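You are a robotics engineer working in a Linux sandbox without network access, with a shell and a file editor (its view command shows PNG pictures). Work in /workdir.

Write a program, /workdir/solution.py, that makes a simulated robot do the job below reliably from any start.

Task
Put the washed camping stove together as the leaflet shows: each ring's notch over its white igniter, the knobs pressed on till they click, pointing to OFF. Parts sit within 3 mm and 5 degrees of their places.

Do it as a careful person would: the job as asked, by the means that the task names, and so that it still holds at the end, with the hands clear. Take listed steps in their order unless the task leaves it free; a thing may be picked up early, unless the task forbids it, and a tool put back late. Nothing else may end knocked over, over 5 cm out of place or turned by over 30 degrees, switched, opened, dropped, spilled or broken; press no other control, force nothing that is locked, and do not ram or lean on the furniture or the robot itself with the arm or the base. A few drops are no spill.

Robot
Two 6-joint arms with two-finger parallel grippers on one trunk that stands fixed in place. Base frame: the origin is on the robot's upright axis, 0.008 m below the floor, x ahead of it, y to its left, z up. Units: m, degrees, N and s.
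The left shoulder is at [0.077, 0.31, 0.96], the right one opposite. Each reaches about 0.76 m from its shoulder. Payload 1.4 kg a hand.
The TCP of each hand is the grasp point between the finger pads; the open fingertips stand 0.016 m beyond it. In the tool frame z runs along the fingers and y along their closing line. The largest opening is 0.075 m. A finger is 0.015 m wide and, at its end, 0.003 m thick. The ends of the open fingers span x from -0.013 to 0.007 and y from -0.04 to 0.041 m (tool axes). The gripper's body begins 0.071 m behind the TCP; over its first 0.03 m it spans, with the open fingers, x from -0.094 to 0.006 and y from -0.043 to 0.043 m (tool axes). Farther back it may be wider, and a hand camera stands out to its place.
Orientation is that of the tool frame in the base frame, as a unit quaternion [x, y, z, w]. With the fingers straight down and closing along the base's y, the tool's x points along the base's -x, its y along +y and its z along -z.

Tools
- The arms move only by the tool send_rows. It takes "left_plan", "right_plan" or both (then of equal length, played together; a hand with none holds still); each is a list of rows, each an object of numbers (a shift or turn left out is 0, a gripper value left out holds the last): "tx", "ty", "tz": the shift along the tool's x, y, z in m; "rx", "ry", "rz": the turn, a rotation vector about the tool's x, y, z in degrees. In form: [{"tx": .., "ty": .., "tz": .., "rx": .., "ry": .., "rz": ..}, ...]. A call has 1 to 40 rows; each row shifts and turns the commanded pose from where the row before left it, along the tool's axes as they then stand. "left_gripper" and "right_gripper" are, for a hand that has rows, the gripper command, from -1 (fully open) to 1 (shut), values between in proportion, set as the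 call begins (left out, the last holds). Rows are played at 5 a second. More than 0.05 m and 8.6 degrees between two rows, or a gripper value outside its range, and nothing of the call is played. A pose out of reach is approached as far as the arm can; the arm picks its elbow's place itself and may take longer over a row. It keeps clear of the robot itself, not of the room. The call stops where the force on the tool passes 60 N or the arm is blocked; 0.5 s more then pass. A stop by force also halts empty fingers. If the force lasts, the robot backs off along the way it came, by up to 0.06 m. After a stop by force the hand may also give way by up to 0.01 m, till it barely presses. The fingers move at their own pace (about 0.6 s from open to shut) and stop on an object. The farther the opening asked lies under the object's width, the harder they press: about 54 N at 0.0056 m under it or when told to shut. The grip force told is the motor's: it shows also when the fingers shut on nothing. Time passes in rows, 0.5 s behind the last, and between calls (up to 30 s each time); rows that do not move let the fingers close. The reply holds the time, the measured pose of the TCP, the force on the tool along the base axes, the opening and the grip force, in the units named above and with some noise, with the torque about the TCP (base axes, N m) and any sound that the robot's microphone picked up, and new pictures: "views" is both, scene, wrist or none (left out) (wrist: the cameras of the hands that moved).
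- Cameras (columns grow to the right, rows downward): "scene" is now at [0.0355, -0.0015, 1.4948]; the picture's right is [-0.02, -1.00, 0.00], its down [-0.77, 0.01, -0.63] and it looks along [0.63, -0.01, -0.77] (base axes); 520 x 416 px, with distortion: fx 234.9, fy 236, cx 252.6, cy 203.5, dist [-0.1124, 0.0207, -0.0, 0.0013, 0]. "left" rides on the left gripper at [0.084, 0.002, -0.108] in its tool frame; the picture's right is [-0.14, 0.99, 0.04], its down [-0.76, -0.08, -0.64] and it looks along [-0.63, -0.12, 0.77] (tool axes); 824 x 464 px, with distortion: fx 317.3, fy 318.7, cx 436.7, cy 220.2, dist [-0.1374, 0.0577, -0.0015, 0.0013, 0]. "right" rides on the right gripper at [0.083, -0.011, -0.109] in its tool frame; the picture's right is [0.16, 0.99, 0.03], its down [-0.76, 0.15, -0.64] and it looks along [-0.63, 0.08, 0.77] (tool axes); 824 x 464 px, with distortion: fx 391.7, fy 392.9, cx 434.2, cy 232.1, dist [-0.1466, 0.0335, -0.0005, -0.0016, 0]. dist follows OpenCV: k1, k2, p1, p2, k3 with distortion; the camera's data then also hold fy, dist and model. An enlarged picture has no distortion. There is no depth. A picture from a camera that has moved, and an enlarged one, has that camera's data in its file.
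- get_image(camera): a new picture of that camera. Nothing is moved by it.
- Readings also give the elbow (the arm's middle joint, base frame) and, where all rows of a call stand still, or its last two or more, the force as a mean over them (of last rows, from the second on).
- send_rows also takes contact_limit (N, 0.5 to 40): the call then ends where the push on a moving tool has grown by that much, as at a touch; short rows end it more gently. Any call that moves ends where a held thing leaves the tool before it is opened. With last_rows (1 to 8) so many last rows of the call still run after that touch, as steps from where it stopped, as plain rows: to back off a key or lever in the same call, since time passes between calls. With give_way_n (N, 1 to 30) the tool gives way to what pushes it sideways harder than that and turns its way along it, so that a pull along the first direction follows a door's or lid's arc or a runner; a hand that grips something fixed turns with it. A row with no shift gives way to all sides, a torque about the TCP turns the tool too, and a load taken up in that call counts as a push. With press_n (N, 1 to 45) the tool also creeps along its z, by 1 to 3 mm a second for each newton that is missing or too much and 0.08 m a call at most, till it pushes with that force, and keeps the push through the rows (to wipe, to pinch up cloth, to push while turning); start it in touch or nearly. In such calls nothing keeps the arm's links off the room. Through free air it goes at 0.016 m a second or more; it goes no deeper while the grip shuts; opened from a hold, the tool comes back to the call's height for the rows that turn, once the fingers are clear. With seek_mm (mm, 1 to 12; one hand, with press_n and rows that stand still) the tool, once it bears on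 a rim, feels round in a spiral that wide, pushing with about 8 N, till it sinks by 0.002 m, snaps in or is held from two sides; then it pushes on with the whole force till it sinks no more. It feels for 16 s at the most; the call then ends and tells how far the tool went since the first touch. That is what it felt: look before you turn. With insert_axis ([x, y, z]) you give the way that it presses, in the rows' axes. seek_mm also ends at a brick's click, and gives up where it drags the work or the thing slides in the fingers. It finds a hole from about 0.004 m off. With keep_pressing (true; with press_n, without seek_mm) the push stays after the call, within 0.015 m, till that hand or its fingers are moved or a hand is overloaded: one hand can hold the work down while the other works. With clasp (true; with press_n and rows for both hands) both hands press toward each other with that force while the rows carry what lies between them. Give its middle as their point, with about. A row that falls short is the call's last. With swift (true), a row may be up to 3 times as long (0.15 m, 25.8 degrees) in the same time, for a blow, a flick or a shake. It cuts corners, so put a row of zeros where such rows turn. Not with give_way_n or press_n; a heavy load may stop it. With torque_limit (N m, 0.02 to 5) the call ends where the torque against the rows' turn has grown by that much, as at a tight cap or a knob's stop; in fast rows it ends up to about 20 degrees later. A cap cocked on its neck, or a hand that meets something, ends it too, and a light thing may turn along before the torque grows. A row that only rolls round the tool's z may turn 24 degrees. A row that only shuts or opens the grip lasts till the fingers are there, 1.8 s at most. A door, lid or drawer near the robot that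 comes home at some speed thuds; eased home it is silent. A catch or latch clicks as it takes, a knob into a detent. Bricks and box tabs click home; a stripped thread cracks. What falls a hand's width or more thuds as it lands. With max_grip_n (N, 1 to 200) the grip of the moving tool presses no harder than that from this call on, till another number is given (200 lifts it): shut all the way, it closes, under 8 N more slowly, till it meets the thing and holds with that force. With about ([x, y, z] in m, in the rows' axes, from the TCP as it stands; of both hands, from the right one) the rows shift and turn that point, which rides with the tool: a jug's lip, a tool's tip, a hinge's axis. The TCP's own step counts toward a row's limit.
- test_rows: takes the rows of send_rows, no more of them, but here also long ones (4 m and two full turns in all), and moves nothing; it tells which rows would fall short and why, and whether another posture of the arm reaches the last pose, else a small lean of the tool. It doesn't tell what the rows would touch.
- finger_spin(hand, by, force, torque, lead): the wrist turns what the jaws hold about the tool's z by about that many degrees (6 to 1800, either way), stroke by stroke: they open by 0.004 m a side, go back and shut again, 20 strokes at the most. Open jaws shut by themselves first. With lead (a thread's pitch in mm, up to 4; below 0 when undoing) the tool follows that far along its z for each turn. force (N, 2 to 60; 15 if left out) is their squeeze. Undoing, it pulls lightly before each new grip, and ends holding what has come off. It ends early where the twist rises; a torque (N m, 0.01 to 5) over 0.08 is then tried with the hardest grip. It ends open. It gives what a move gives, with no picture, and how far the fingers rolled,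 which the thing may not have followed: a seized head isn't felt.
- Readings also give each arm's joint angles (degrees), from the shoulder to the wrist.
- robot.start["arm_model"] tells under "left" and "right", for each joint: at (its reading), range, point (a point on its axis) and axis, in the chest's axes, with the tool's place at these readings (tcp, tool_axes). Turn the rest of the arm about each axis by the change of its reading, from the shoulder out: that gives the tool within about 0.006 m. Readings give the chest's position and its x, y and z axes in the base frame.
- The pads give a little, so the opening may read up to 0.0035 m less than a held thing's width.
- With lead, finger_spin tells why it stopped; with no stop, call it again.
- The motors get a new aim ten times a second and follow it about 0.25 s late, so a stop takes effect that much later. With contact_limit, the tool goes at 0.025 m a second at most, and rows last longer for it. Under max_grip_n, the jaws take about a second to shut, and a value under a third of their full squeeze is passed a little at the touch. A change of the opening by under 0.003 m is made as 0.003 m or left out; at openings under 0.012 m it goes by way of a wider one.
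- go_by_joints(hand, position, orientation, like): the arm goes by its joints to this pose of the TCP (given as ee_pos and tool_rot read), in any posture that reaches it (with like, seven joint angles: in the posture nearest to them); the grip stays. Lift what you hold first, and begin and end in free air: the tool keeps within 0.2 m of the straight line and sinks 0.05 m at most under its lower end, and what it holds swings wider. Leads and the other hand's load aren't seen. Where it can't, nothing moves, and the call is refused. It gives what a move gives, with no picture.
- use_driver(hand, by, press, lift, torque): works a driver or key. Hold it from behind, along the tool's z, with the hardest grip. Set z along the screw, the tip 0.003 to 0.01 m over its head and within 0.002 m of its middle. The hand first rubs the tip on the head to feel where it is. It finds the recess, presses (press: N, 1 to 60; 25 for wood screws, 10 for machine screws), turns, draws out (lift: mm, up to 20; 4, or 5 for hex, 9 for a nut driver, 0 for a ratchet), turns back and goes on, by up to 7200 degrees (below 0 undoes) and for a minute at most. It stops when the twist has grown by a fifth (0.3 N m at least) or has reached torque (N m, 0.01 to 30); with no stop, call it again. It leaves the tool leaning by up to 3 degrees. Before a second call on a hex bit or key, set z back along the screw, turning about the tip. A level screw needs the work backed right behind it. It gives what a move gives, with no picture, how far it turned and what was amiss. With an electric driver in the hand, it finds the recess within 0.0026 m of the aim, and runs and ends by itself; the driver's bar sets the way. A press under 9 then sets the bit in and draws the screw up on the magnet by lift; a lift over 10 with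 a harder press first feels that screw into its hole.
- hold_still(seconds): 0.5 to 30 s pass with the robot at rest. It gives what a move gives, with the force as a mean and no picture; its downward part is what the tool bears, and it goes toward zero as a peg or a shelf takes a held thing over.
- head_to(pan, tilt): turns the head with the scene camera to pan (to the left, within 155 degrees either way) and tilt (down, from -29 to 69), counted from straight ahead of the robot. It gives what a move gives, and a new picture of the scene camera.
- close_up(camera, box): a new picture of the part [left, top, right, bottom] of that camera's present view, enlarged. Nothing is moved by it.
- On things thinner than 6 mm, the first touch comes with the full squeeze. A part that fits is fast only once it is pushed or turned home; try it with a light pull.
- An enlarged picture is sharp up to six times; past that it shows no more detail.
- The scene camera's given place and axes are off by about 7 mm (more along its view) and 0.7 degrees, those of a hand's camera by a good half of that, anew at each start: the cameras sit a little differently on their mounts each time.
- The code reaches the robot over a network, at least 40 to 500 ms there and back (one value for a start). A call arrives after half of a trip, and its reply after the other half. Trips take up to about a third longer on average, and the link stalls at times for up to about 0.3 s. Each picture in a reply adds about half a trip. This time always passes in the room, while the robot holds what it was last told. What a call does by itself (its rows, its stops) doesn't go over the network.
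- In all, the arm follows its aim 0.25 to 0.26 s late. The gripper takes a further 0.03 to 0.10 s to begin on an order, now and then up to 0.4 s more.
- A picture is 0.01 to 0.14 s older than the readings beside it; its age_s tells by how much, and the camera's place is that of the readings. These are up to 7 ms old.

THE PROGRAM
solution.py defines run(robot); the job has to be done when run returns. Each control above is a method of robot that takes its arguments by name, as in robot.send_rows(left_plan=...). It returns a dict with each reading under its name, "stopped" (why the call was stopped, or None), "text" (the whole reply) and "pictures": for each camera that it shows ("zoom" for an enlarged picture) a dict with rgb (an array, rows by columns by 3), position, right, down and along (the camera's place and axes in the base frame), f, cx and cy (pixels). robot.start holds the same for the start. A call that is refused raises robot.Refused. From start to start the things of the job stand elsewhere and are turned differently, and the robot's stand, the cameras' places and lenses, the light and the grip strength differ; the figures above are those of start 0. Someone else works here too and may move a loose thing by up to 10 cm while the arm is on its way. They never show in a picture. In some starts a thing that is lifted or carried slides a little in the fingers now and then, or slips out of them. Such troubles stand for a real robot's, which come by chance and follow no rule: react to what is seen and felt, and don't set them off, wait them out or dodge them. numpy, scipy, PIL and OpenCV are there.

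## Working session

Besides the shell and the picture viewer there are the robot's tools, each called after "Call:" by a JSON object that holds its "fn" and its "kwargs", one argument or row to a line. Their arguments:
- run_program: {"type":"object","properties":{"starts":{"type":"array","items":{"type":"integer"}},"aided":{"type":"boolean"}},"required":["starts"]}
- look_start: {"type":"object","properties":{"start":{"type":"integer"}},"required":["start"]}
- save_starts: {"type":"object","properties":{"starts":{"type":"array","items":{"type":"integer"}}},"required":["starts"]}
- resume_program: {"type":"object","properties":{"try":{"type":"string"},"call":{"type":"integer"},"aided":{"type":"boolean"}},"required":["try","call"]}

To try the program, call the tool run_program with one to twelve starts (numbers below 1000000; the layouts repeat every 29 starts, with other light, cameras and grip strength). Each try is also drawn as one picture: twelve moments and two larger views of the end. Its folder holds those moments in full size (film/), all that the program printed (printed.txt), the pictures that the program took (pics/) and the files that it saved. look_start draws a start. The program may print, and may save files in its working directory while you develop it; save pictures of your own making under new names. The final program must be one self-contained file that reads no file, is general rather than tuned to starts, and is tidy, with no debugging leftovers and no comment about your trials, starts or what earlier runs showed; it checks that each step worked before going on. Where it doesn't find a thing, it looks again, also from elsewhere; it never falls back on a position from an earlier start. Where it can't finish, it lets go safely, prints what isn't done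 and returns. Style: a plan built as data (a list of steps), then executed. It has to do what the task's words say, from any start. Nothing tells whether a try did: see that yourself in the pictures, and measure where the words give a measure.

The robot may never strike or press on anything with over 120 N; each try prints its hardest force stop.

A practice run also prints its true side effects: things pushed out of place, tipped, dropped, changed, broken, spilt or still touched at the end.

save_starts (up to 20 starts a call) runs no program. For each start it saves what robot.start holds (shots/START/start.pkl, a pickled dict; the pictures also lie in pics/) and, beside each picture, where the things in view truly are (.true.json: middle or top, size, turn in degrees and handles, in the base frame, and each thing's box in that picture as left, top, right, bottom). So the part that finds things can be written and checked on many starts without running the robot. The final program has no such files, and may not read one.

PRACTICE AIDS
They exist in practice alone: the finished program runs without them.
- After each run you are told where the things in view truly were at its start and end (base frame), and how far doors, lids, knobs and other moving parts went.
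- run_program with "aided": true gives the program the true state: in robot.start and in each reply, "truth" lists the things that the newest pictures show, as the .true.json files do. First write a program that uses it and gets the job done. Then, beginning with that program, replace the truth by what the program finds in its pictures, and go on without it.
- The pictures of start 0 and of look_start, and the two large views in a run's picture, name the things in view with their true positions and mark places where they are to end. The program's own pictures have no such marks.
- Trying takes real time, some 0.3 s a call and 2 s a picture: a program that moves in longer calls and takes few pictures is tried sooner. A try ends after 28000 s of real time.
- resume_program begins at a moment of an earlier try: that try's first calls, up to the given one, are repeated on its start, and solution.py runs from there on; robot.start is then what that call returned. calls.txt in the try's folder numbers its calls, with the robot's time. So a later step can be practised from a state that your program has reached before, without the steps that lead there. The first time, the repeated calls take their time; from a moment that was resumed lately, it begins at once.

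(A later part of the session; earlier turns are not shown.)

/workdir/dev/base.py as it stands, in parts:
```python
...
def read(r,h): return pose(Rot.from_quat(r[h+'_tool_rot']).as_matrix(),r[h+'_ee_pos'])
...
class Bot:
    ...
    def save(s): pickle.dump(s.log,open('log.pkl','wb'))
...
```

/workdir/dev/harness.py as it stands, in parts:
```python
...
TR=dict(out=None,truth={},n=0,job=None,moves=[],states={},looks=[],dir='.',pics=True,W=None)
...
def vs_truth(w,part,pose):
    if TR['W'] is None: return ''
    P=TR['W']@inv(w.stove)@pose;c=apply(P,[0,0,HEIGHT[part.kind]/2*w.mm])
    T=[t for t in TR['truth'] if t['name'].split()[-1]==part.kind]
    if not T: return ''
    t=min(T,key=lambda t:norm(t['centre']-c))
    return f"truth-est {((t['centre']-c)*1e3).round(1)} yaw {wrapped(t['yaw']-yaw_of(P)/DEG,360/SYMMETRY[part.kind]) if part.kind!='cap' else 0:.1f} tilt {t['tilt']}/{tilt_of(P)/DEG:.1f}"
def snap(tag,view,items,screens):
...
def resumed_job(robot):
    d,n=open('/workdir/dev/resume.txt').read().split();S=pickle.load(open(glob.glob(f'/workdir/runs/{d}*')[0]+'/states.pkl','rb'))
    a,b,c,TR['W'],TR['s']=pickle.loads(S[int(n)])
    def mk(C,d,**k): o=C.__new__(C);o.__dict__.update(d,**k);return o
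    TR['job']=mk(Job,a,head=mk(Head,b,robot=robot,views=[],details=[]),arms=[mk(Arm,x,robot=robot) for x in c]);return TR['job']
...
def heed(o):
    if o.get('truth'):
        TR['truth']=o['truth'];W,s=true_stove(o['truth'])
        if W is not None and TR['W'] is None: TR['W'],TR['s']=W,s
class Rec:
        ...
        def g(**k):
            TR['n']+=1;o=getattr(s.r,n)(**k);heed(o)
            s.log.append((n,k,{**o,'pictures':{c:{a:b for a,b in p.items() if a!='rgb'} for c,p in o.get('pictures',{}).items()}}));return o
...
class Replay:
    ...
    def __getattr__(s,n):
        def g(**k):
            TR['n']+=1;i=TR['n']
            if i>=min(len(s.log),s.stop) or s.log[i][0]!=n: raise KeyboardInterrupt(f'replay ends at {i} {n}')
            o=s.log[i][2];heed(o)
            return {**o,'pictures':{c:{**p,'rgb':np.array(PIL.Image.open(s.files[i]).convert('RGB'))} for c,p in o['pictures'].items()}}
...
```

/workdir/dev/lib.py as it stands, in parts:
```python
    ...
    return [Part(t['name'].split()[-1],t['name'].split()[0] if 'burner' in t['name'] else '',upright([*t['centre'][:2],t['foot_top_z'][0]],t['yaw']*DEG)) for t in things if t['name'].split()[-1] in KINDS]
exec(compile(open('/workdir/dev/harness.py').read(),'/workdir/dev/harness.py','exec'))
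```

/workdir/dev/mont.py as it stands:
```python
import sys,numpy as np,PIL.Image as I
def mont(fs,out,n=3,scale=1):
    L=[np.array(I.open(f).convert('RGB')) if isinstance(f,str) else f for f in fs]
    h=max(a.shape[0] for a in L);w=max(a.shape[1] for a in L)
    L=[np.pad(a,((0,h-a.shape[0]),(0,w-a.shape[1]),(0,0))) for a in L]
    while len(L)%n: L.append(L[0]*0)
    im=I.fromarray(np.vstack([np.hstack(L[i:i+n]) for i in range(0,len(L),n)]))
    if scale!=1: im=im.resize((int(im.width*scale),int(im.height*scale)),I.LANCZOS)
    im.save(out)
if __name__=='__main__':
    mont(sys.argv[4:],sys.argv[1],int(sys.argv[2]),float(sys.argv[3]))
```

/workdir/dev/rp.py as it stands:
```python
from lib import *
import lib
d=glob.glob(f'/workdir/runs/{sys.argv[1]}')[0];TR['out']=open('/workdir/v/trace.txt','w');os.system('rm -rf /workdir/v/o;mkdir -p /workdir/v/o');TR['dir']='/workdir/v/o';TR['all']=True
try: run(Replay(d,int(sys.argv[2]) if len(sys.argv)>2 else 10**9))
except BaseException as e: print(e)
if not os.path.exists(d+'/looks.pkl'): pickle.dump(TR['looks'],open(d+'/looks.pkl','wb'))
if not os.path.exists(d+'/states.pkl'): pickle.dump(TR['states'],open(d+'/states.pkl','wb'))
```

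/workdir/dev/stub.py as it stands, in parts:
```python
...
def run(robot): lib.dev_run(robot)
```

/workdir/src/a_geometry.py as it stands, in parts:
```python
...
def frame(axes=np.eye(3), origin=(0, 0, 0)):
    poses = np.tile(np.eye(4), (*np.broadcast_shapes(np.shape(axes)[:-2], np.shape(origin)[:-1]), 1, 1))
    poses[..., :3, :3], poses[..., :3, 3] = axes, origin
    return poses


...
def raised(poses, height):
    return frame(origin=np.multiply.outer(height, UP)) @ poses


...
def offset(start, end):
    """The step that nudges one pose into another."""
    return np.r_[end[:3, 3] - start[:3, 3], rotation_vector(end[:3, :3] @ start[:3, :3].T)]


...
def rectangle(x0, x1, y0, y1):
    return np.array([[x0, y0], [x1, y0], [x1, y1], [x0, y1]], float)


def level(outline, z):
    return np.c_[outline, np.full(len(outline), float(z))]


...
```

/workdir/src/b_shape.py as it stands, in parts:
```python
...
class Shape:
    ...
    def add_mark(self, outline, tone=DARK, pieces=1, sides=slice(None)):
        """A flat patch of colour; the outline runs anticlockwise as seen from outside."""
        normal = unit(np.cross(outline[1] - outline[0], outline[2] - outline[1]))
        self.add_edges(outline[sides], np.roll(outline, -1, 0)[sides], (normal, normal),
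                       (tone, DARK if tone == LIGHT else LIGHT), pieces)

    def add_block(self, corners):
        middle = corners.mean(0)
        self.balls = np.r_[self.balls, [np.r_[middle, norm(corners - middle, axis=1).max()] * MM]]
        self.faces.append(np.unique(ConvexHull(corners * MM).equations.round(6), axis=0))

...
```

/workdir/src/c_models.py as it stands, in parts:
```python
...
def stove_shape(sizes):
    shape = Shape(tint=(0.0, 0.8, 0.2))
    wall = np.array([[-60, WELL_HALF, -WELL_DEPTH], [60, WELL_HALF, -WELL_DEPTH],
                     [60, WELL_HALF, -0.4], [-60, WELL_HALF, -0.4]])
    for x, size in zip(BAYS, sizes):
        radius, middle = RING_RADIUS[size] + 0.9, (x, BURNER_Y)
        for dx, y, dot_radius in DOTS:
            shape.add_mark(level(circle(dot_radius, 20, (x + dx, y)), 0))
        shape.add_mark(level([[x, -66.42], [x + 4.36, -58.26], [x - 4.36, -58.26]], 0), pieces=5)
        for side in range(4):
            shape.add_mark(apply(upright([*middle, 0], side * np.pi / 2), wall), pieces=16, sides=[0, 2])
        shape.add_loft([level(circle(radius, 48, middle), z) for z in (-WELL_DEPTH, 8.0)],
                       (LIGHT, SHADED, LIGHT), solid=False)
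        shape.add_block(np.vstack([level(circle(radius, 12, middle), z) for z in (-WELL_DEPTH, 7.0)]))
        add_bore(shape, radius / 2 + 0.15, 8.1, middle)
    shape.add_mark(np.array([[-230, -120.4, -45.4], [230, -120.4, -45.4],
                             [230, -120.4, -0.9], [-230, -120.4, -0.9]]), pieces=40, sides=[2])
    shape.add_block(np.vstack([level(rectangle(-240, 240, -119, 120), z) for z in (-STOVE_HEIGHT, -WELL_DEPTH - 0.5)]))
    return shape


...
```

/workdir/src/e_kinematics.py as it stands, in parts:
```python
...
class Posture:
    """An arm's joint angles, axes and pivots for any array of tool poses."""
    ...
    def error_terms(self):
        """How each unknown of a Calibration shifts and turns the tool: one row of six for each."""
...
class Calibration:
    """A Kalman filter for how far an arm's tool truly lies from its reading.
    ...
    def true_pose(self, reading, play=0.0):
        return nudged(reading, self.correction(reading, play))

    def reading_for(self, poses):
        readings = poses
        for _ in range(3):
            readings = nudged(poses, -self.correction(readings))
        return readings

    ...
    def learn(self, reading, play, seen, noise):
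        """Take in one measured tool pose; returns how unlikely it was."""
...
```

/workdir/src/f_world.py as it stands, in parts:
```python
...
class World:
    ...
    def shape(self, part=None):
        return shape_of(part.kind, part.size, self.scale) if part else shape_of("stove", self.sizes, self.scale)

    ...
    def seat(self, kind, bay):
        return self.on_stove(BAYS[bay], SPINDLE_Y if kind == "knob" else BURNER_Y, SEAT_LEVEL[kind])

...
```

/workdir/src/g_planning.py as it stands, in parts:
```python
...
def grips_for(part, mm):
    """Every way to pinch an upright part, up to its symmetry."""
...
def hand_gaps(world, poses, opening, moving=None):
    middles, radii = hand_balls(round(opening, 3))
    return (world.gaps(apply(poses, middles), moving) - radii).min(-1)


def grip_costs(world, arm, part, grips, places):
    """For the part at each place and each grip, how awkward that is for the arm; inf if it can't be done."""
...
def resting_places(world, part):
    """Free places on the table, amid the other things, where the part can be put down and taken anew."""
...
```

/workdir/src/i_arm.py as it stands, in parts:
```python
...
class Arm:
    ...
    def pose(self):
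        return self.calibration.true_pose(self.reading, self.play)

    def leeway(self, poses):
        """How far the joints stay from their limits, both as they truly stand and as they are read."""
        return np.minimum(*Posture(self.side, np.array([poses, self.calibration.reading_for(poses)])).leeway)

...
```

```bash
cd /workdir && f(){ awk "\$1>=$2 && \$1<=$3" runs/017_start$1/trace.txt | grep -E '^[0-9]+ (stove|spot|leg|surprise|SETBACK|hold|width|fingers)' | cut -c1-160| sed 's/truth-est//'; }; f 0 10 37; f 0 80 120; echo; f 24 105 148; echo; f 3 112 135; python dev/mont.py v/a.png 3 0.7 runs/017_start0/o106_spot.jpg runs/017_start24/o132_spot.jpg runs/017_start3/o119_spot.jpg runs/017_start3/o158_spot.jpg runs/017_start24/o324_spot.jpg runs/017_start24/o351_spot.jpg
```

```text
11 fingers left [sh 0.97 q 0.91 n 99] (-1.1 2.2 -6.2 -0.0 -0.1 -0.0)
12 stove L [sh 0.83 q 0.71 n 288] (-3.8 -4.8 7.9 -1.3 -0.6 -1.3)
14 stove L [sh 0.75 q 0.67 n 240] (9.2 0.4 -4.9 0.8 0.7 0.1)
16 stove L [sh 0.87 q 0.74 n 209] (4.0 -2.4 -3.7 -0.2 1.1 0.0)
18 stove L [sh 0.93 q 0.75 n 342] (-3.3 3.5 5.9 -0.1 -0.4 -0.1)
20 stove L [sh 0.95 q 0.83 n 338] (-2.8 -0.7 -0.2 0.1 -0.8 -0.2)
22 stove L [sh 0.93 q 0.79 n 332] (-3.9 1.1 -0.1 -0.1 -0.0 -0.1)
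25 fingers right [sh 0.95 q 0.86 n 99] (2.2 -1.4 -1.4 0.0 0.2 -0.0)
26 stove R [sh 0.86 q 0.77 n 213] (-4.5 -8.9 -2.2 2.0 4.8 -1.9)
28 stove R [sh 0.94 q 0.84 n 359] (-2.7 -2.2 -5.2 -0.9 0.5 -0.0)
30 stove R [sh 0.95 q 0.80 n 254] (-4.0 -0.5 2.3 -0.4 -0.7 -0.2)
32 stove R [sh 0.76 q 0.69 n 209] (8.7 1.8 -6.0 0.3 0.3 0.2)
34 stove R [sh 0.96 q 0.84 n 280] (-3.5 -2.4 1.6 -0.3 -0.5 -0.1)
36 stove R [sh 0.96 q 0.86 n 304] (-0.7 -2.1 -1.5 -0.2 0.0 -0.0)
81 stove R [sh 0.95 q 0.86 n 261] (-4.3 -1.7 -1.1 -0.3 -0.1 -0.1)
81 surprise 48.4
82 hold large ring [sh 0.96 q 0.85 n 115] moved (-0.3 0.1 -0.0 0.1 0.1 0.1)  [-0.  -0.1 -1.1] yaw 0.2 tilt 0/0.1
88 stove R [sh 0.96 q 0.88 n 233] (-0.4 -1.8 -1.2 -0.1 -0.0 -0.2)
88 surprise 43.79
89 hold large ring [sh 0.97 q 0.85 n 116] moved (-0.0 -0.0 -0.0 -0.0 0.0 0.0)  [ 0.8 -0.3 -0.4] yaw -0.1 tilt 0/0.3
92 stove R [sh 0.95 q 0.86 n 237] (-0.2 -0.5 0.8 -0.0 -0.1 -0.1)
92 surprise 17.74
93 hold large ring [sh 0.94 q 0.84 n 113] moved (-0.0 0.0 0.0 0.0 0.0 -0.0)  [ 0.6 -0.5 -1.3] yaw -0.2 tilt 0/0.1
102 stove R [sh 0.93 q 0.84 n 227] (-0.1 -0.5 -0.2 -0.0 -0.0 -0.1)
102 surprise 3.624
102 spot large ring [sh 0.95 q 0.81 n 125] moved (0.3 0.5 -0.1 -0.0 0.2 0.1)  [-0.1 -0.2 -0.9] yaw -0.1 tilt 0/0.2
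102 leg medium ring 0 left lean 45 w 44.4 open 56 head 90 from [0.49 0.27] to [0.7 0.2] last True
106 stove L [sh 0.62 q 0.49 n 161] (0.5 -3.1 -2.8 -0.1 0.3 0.7)
106 surprise 16.16
106 spot medium ring [sh 0.14 q 0.09 n 15] moved (10.9 12.3 -0.0 -0.1 0.2 -11.5)  [-1.3 78.   0. ] yaw 14.3 tilt 0/0.3
106 SETBACK the medium ring is not where it was
114 leg medium ring 0 left lean 45 w 44.4 open 56 head 90 from [0.5  0.36] to [0.7 0.2] last True
116 stove L [sh 0.69 q 0.54 n 154] (-1.8 2.9 0.2 0.0 0.2 0.3)
116 surprise 11.07
116 spot medium ring [sh 0.91 q 0.71 n 100] moved (-0.2 -1.1 0.8 0.2 0.3 -0.1)  [ 0.1  0.2 -0.8] yaw 0.2 tilt 0/0.4
120 stove L [sh 0.81 q 0.78 n 52] (-11.6 -14.0 -0.7 -0.7 -5.0 -7.2)
120 surprise 1527
120 spot medium ring [sh 0.23 q 0.14 n 21] moved (2.7 -3.0 0.8 -0.6 -0.4 8.4)  [-2.6  3.  -1.6] yaw -8.2 tilt 0/0.5
120 SETBACK the medium ring is not where it was

108 stove R [sh 1.00 q 0.88 n 33] (1.0 0.2 0.7 -0.1 0.6 -0.2)
108 spot medium ring [sh 0.92 q 0.78 n 126] moved (0.0 -0.1 0.3 0.0 -0.1 0.0)  [-0.5  0.2 -0.8] yaw 0.2 tilt 0/0.1
109 width 0.0465 0.04755
112 stove R [sh 0.97 q 0.88 n 91] (-0.8 -0.5 0.3 -0.1 -0.1 -0.3)
112 surprise 5.771
113 hold medium ring [sh 0.98 q 0.93 n 122] moved (0.5 -0.1 0.5 -0.2 -0.2 0.1)  [-0.4  0.5 -0.9] yaw -0.5 tilt 0/0.4
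123 stove R [sh 0.96 q 0.85 n 91] (0.2 0.4 -0.3 -0.1 -0.1 -0.1)
123 surprise 0.993
123 spot medium ring [sh 0.97 q 0.87 n 133] moved (0.5 1.1 0.1 -0.1 -0.1 -0.1)  [-0.5  0.6 -0.1] yaw 0.4 tilt 0/0.2
123 leg medium ring 0 left lean 34 w 47.6 open 60 head 75 from [ 0.35 -0.09] to [0.64 0.2 ] last True
127 stove L [sh 0.81 q 0.66 n 145] (-0.6 1.0 -0.3 0.0 0.0 -0.4)
127 surprise 3.382
127 spot medium ring [sh 1.00 q 0.89 n 126] moved (1.0 0.6 0.2 0.0 0.1 0.1)  [-1.5  0.1 -0.3] yaw 0.3 tilt 0/0.1
132 stove L [sh 0.78 q 0.76 n 46] (-4.3 -12.6 -3.9 -1.2 -7.6 -1.8)
132 surprise 6471
132 spot medium ring [sh 0.25 q 0.15 n 28] moved (-3.5 -0.2 0.3 -0.5 -0.3 -6.3)  [ 2.1  0.2 -0.6] yaw 6.7 tilt 0/0.6
132 SETBACK the medium ring is not where it was
140 leg medium ring 0 left lean 34 w 47.6 open 60 head 75 from [ 0.35 -0.09] to [0.64 0.2 ] last True
143 stove L [sh 0.80 q 0.68 n 125] (-5.3 3.9 -1.1 0.5 1.3 -0.4)
143 surprise 214.5
143 spot medium ring [sh 1.00 q 0.91 n 126] moved (5.0 -0.3 -1.9 -0.0 -0.5 -0.0)  [-6.4  0.3  1.6] yaw 0.4 tilt 0/0.5
148 stove L [sh 0.78 q 0.76 n 49] (-5.7 -20.0 -2.0 -1.1 -6.8 -0.8)
148 surprise 5700
148 spot medium ring [sh 0.24 q 0.13 n 26] moved (-2.4 -2.5 0.2 0.3 -0.3 -5.5)  [-4.   2.9  1.4] yaw 5.9 tilt 0/0.8
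148 SETBACK the medium ring is not where it was

112 leg medium cap 0 left lean 34 w 52.6 open 65 head -0 from [0.45 0.22] to [0.66 0.37] last True
114 stove L [sh 0.79 q 0.67 n 124] (0.7 -0.3 -0.3 0.0 0.0 0.2)
114 surprise 1.231
114 spot medium cap [sh 0.93 q 0.82 n 64] moved (0.6 0.8 0.6 -0.1 -0.1 0.0)  [-1.6  0.6 -1. ] yaw 0.0 tilt 0/0.1
119 stove L [sh 0.79 q 0.78 n 43] (-56.7 -20.4 -4.3 1.5 -5.6 -6.8)
119 surprise 3277
119 spot medium cap [sh 0.31 q 0.18 n 19] moved (1.8 -0.2 0.9 0.3 -0.1 0.0)  [-3.4  0.8 -1.9] yaw 0.0 tilt 0/0.2
119 SETBACK the medium cap is not where it was
126 leg medium cap 0 left lean 34 w 52.6 open 65 head -0 from [0.45 0.22] to [0.66 0.37] last True
128 stove L [sh 0.79 q 0.69 n 118] (-3.9 0.6 -1.2 -0.0 0.7 -0.0)
128 surprise 55.09
128 spot medium cap [sh 0.97 q 0.83 n 67] moved (2.9 0.6 -0.8 0.1 -0.2 0.0)  [-4.5  0.1 -0.2] yaw 0.0 tilt 0/0.2
135 stove L [sh 0.80 q 0.78 n 43] (3.2 19.5 0.8 1.2 -4.9 5.6)
135 surprise 4471
135 spot medium cap [sh 0.19 q 0.07 n 13] moved (3.8 -2.9 2.5 0.4 0.1 0.0)  [-8.3  3.  -2.7] yaw 0.0 tilt 0/0.3
135 SETBACK the medium cap is not where it was
```

View /workdir/v/a.png

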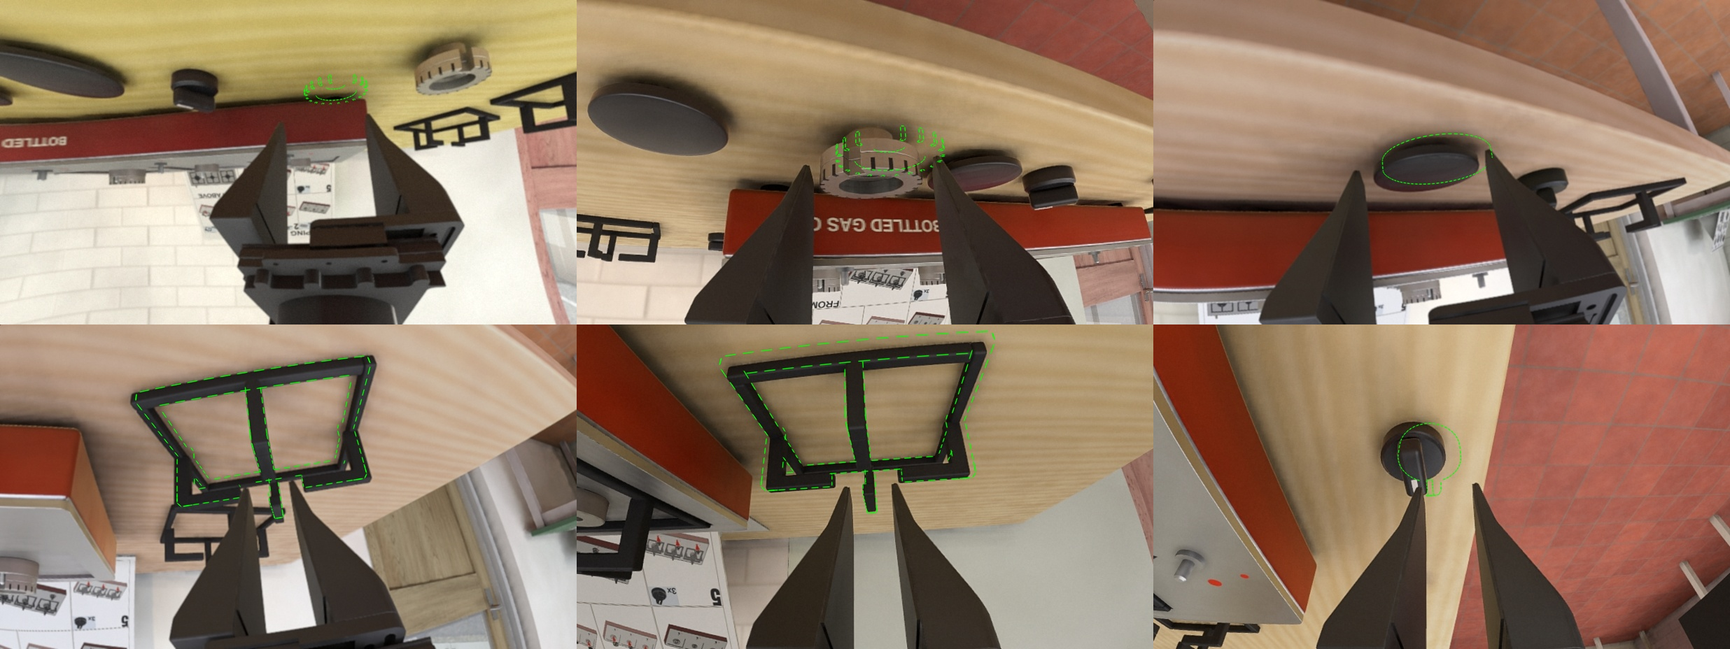

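```bash
cd /workdir/dev && cat > t7.py <<'E'
from lib import *
import lib
d=glob.glob(f'/workdir/runs/{sys.argv[1]}')[0];TR['out']=open('/dev/null','w');TR['pics']=False
S=[];trav={1:0,-1:0}
_f=Calibration.fade
def fade(s,x): trav[s.side]+=x;_f(s,x)
Calibration.fade=fade
_t=lib.trace
def tr(tag,*a):
    if tag=='stove':
        arm,best,_,views,scr=a;w=TR['job'].world
        S.append(dict(n=TR['n'],side=arm.side,reading=arm.reading,play=arm.play,cam=inv(best.pose)@arm.pose@arm.mount,mount=arm.mount,doubt=best.doubt,share=best.share,count=best.count,trav=min(trav[arm.side],.3),scale=w.scale,load=str(arm.load),force=arm.force));trav[arm.side]=0
    _t(tag,*a)
lib.trace=tr
try: run(Replay(d,int(sys.argv[2])))
except BaseException as e: print(e)
w=TR['job'].world;pickle.dump((S,w.stove,w.scale),open(d+'/sight.pkl','wb'))
E
(python t7.py 017_start0 475; python t7.py 017_start3 340; python t7.py 017_start21 99) >/dev/null & (python t7.py 017_start24 370) > /dev/null; wait; cat > t8.py <<'E'
from lib import *
from scipy.optimize import minimize
D=[pickle.load(open(f,'rb')) for f in sorted(glob.glob('/workdir/runs/017*/sight.pkl'))]
def go(x,verbose=False):
    e=np.exp(x);tot=0;out=[]
    Calibration.SPREAD=np.r_[[e[0]]*3,[e[1]]*3,[e[2]]*3,[.007]*3,[.04]*3,[e[3]]*3,[e[4]]*3,[.012]*3,[.018]*3,[e[5]]*3,[e[6]]*3]
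    for S,stove,scale in D:
        C={s:Calibration(s) for s in(1,-1)}
        for s in S:
            cam=frame(s['cam'][:3,:3],s['cam'][:3,3]*scale/s['scale'])
            if s['share']<.72 or s['count']<60 or cam[2,3]<.04: C[s['side']].fade(s['trav']);continue
            seen=stove@cam@inv(s['mount']);c=C[s['side']];c.fade(s['trav'])
            if s['n']>40 and norm(offset(c.true_pose(s['reading']),seen)[3:])>2*DEG: continue
            A=np.block([[np.eye(3),np.zeros((3,3))],[np.cross(np.eye(3),seen[:3,3]-stove[:3,3]),np.eye(3)]])*np.r_[[e[8]]*3,[e[9]]*3][:,None]
            N=e[7]*s['doubt']+A.T@A;T=Posture(s['side'],s['reading']).error_terms();m=offset(c.true_pose(s['reading'],s['play']),seen)
            ld=np.linalg.slogdet(T.T@c.doubt@T+N)[1];u=c.learn(s['reading'],s['play'],seen,N);tot+=ld+18*np.log1p(u/12)
            out.append((s['n'],s['side'],s['share'],s['count'],cam[2,3],u,m,np.sqrt(np.diag(s['doubt'])),s['load'],s['trav']))
    return out if verbose else tot
x0=np.log([.0007,.0007,.0004,.025,.08,.001,.002,2,.0001,.0005])
print(go(x0),len(go(x0,1)))
for o in go(x0,1):
    if o[5]>20: print(*map(fmt,o))
r=minimize(go,x0,method='L-BFGS-B',options=dict(maxiter=15,eps=1e-3));print(r.fun,[f'{v:.2g}' for v in np.exp(r.x)])
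print(np.percentile([o[5] for o in go(r.x,1)],[50,90,99]))
E
time python t8.py
```

```text
-8238.009670007998 117
16 1 0.8734 209 0.1743 33.6 (5.8 -1.9 -2.9 -0.3 1.1 0.0) (0.5 0.6 0.7 0.1 0.1 0.1) None 0.3
18 1 0.9333 342 0.1782 47.8 (-3.4 3.9 4.0 -0.1 -0.4 -0.1) (0.4 0.2 0.3 0.0 0.0 0.1) None 0.1717
20 1 0.954 338 0.1711 77.47 (-2.9 -0.8 -0.4 0.1 -0.8 -0.2) (0.1 0.2 0.2 0.0 0.0 0.1) None 0.2147
22 1 0.926 332 0.1729 24.08 (-3.8 0.6 -0.5 -0.1 0.0 -0.1) (0.1 0.3 0.2 0.0 0.0 0.1) None 0.1545
32 -1 0.757 209 0.1622 104.7 (8.4 1.4 -7.3 0.3 0.4 0.2) (0.6 0.4 0.8 0.0 0.1 0.1) None 0.1751
34 -1 0.9583 280 0.1425 40.27 (-3.0 -1.9 1.9 -0.3 -0.5 -0.1) (0.1 0.2 0.2 0.0 0.1 0.0) None 0.1944
81 -1 0.9508 261 0.08539 41.07 (-4.2 -1.6 -1.2 -0.3 -0.1 -0.1) (0.2 0.1 0.1 0.0 0.0 0.1) large ring 0.3
88 -1 0.9597 233 0.06741 38.02 (-0.4 -1.8 -1.2 -0.1 -0.0 -0.2) (0.1 0.1 0.1 0.0 0.0 0.0) large ring 0.0256
247 1 0.9681 234 0.1234 26.97 (-2.3 -2.5 -0.5 -0.1 0.0 -0.1) (0.2 0.1 0.1 0.0 0.1 0.1) support 0.3
278 1 0.9791 129 0.1128 23.8 (-0.7 0.5 -1.3 0.1 0.2 0.1) (0.2 0.1 0.2 0.0 0.1 0.1) support 0.02629
81 1 0.9609 226 0.08195 25.54 (-0.6 -0.9 -0.0 0.1 -0.0 -0.2) (0.1 0.1 0.1 0.0 0.1 0.0) medium ring 0.04007
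-8334.265678457185 ['0.0011', '0.00095', '0.00056', '0.02', '0.13', '5.4e-05', '0.0029', '0.82', '1.3e-05', '4.7e-05']
[ 4.85 14.82 77.09]
real	0m33.402s
user	0m32.369s
sys	0m0.061s
```

```bash
cd /workdir && python - <<'E'
import PIL.Image as I
d='runs/017_start0/'
a=I.open(d+'o032_stove.jpg').resize((1648,928),I.LANCZOS).crop((0,100,1648,800));a.save('v/a.png')
E
```

```text
(no output)
```

View /workdir/v/a.png

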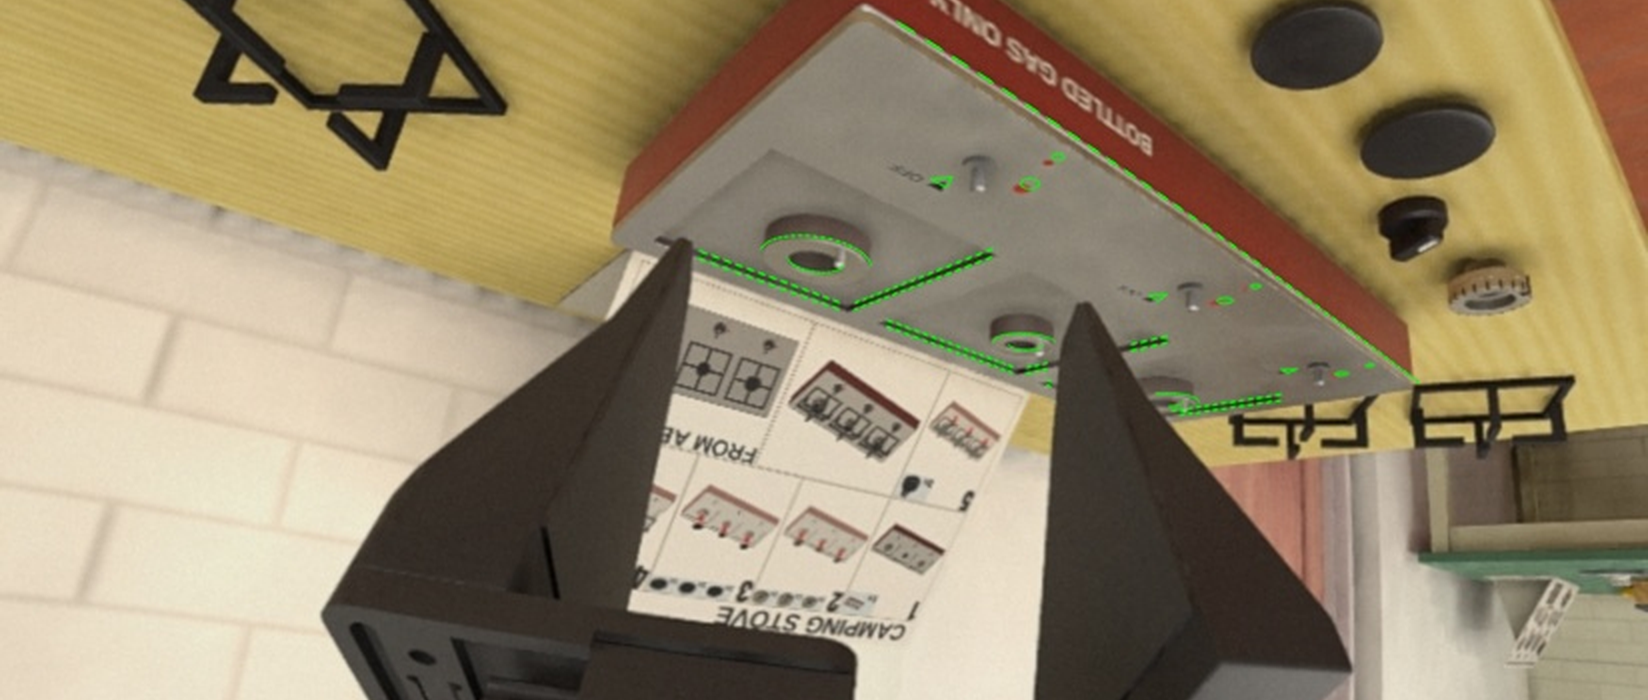

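```bash
cd /workdir && python - <<'E'
p='dev/harness.py';s=open(p).read()
a=s.index("            TR['n']+=1;i=TR['n']\n");b=s.index("            o=s.log[i][2];heed(o)")
s=s[:a]+'''            i=TR['n']+1;L=s.log
            if i>=min(len(L),s.stop): raise KeyboardInterrupt(f'replay ends at {i} {n}')
            sc=lambda j:0<j<len(L) and L[j][0]=='close_up' and L[j][1]['camera']=='scene'
            if n=='close_up' and k['camera']=='scene':
                lo=hi=i if sc(i) else i-1
                while sc(lo-1): lo-=1
                while sc(hi+1): hi+=1
                i=min(range(lo,hi+1),key=lambda j:norm(np.subtract(L[j][1]['box'],k['box'])));TR['n']=max(TR['n'],i)
            else:
                while sc(i): i+=1
                if n=='send_rows' and L[i][0]!=n: i-=1
                while n!='send_rows' and L[i][0]=='send_rows': i+=1
                if L[i][0]!=n: raise KeyboardInterrupt(f'replay ends at {i} {n}')
                TR['n']=i
'''+s[b:]
s+='''
def state(run,n=None):
    S=pickle.load(open(glob.glob(f'/workdir/runs/{run}')[0]+'/states.pkl','rb'));n=sorted(S)[1] if n is None else n
    open('/workdir/dev/resume.txt','w').write(f'{run} {n}');return resumed_job(None)
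'''
s=s.replace("glob.glob(f'/workdir/runs/{d}*')[0]+'/states.pkl'","glob.glob(f'/workdir/runs/{d}')[0]+'/states.pkl'")
open(p,'w').write(s)
p='src/c_models.py';s=open(p).read()
a=s.index("    shape.add_mark(np.array([[-230");b=s.index("    shape.add_block(np.vstack([level(rectangle(-240")
s=s[:a]+s[b:];open(p,'w').write(s)
E
cd dev; for s in 0 21; do python rp.py 017_start$s 40; cut -c1-100 ../v/trace.txt | grep -E 'stove|scale'; done; cat > t9.py <<'E'
from lib import *
for run,n,name,bay in (('017_start3',96,'large ring',2),('017_start21',51,'small ring',1)):
    j=state(run,n);w=j.world;part=[p for p in w.parts if str(p)==name][0];G=grips_for(part,w.mm)
    print(name,part.pose[:3,3],w.seat('ring',bay)[:3,3],len(resting_places(w,part)))
    for arm in j.arms:
        print(arm.name,'offsets',arm.calibration.errors[9:15]/DEG)
        for P in (part.pose,w.seat('ring',bay)):
            c=grip_costs(w,arm,part,G,P);T=P@np.array([g.pose for g in G]);lw=np.minimum(arm.leeway(T),arm.leeway(raised(T,HOVER)));i=lw.argmax()
            print(' n',np.isfinite(c).sum(),'leans',sorted({round(np.arccos(-g.pose[2,2])/DEG) for g,x in zip(G,c) if x<99}),'best',Posture(arm.side,T[i]).angles/DEG,Posture(arm.side,arm.calibration.reading_for(T[i])).angles/DEG,'gap',hand_gaps(w,T[i],G[i].opening,part).round(4))
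E
python t9.py
```

```text
replay ends at 40 close_up
12 stove L [sh 0.87 q 0.74 n 272] (-3.8 -4.9 8.0 -1.3 -0.6 -1.4)
14 stove L [sh 0.93 q 0.79 n 275] (-1.1 1.9 -4.5 0.4 0.1 -0.4)
16 stove L [sh 0.93 q 0.78 n 186] (-1.7 0.0 -0.3 0.1 0.1 0.1)
18 stove L [sh 0.93 q 0.77 n 303] (-2.6 -0.3 0.6 0.0 -0.0 0.1)
20 stove L [sh 0.97 q 0.85 n 315] (-0.6 -0.8 0.1 -0.0 0.1 -0.1)
22 stove L [sh 0.92 q 0.80 n 303] (-0.5 0.6 -0.0 0.0 -0.0 -0.0)
26 stove R [sh 0.98 q 0.87 n 202] (-8.5 -9.4 1.1 1.7 4.7 -2.0)
28 stove R [sh 0.94 q 0.83 n 323] (0.8 -1.5 -8.6 -0.7 0.8 0.1)
30 stove R [sh 0.95 q 0.80 n 254] (-0.8 1.1 -0.5 0.0 -0.2 -0.1)
32 stove R [sh 0.94 q 0.82 n 220] (-0.9 -0.3 -0.3 -0.0 0.1 -0.2)
34 stove R [sh 0.96 q 0.84 n 280] (-1.4 0.1 0.5 -0.1 -0.2 0.0)
36 stove R [sh 0.98 q 0.89 n 288] (-0.2 -1.0 0.1 -0.0 0.0 0.0)
38 scale 0.962 0.9646
replay ends at 40 get_image
12 stove L [sh 0.93 q 0.84 n 338] (1.0 -5.4 3.2 1.2 -1.6 -1.4)
14 stove L [sh 0.94 q 0.87 n 352] (-0.0 2.9 1.3 0.2 0.5 -0.0)
16 stove L [sh 0.99 q 0.90 n 324] (-1.1 -0.6 2.8 0.1 -0.1 0.2)
18 stove L [sh 0.96 q 0.86 n 263] (0.1 -0.6 -0.9 -0.2 -0.2 0.1)
20 stove L [sh 0.93 q 0.85 n 307] (-1.5 1.9 0.3 0.1 -0.0 -0.1)
22 stove L [sh 0.98 q 0.91 n 238] (0.2 3.1 -0.1 0.1 -0.1 0.1)
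27 stove R [sh 0.96 q 0.84 n 225] (0.1 -0.3 -1.7 1.0 3.1 -0.8)
29 stove R [sh 0.92 q 0.82 n 334] (1.5 -5.1 -2.7 -0.8 -0.1 0.2)
31 stove R [sh 0.96 q 0.83 n 255] (-2.4 1.6 1.8 -0.1 -0.1 -0.2)
33 stove R [sh 0.94 q 0.79 n 235] (-1.1 -1.2 -0.3 -0.0 0.2 -0.0)
35 stove R [sh 0.95 q 0.84 n 323] (-0.8 -1.0 0.6 -0.0 -0.0 -0.0)
37 stove R [sh 0.93 q 0.83 n 289] (0.5 -2.9 0.3 0.0 -0.1 0.0)
39 scale 1.051 1.052
large ring [ 0.54 -0.14  0.74] [0.73 0.06 0.8 ] 48
left offsets [ 0.03  0.22  0.22 -0.54 -1.41  0.65]
 n 10 leans [45, 50, 55] best [-46.22  65.25  68.68  -7.32  15.77 -11.41] [-46.99  67.17  65.72  -6.31  17.14 -13.26] gap 0.0011
 n 0 leans [] best [-22.62  82.87  13.76  92.47   4.18  24.48] [-23.19  82.82  13.76  92.11   5.02  23.53] gap -0.0022
right offsets [ 0.01  0.1   0.06  3.38 -1.04 -2.4 ]
 n 174 leans [0, 10, 15, 20, 27, 34, 40, 45, 50, 55] best [ 14.52  45.67  93.75  11.28  18.06 -28.88] [ 13.94  44.21  98.59   4.6   19.86 -26.7 ] gap 0.0152
 n 0 leans [] best [22.54 82.74 13.76 86.96  9.39 69.69] [22.29 82.76 13.76 83.27 11.1  71.87] gap -0.0022
small ring [ 0.47 -0.36  0.73] [0.72 0.01 0.78] 144
left offsets [-0.03  0.16  0.13 -1.16  0.52  1.55]
 n 0 leans [] best [-63.42  87.87  13.76  73.78   8.86 117.72] [-63.4   87.    13.76  75.61   7.9  115.89] gap 0.0147
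 n 0 leans [] best [-27.68  83.81  13.76  90.44   6.01  36.66] [-27.41  83.29  13.76  92.19   4.96  35.21] gap 0.0029
right offsets [-0.05  0.43  0.44  2.27  1.66  1.07]/workdir/dev/t9.py:9: RuntimeWarning: invalid value encountered in arccos
  print(' n',np.isfinite(c).sum(),'leans',sorted({round(np.arccos(-g.pose[2,2])/DEG) for g,x in zip(G,c) if x<99}),'best',Posture(arm.side,T[i]).angles/DEG,Posture(arm.side,arm.calibration.reading_for(T[i])).angles/DEG,'gap',hand_gaps(w,T[i],G[i].opening,part).round(4))
Traceback (most recent call last):
  File "/workdir/dev/t9.py", line 9, in <module>
    print(' n',np.isfinite(c).sum(),'leans',sorted({round(np.arccos(-g.pose[2,2])/DEG) for g,x in zip(G,c) if x<99}),'best',Posture(arm.side,T[i]).angles/DEG,Posture(arm.side,arm.calibration.reading_for(T[i])).angles/DEG,'gap',hand_gaps(w,T[i],G[i].opening,part).round(4))
                                                    ~~~~~^^^^^^^^^^^^^^^^^^^^^^^^^^^^^
ValueError: cannot convert float NaN to integer
```

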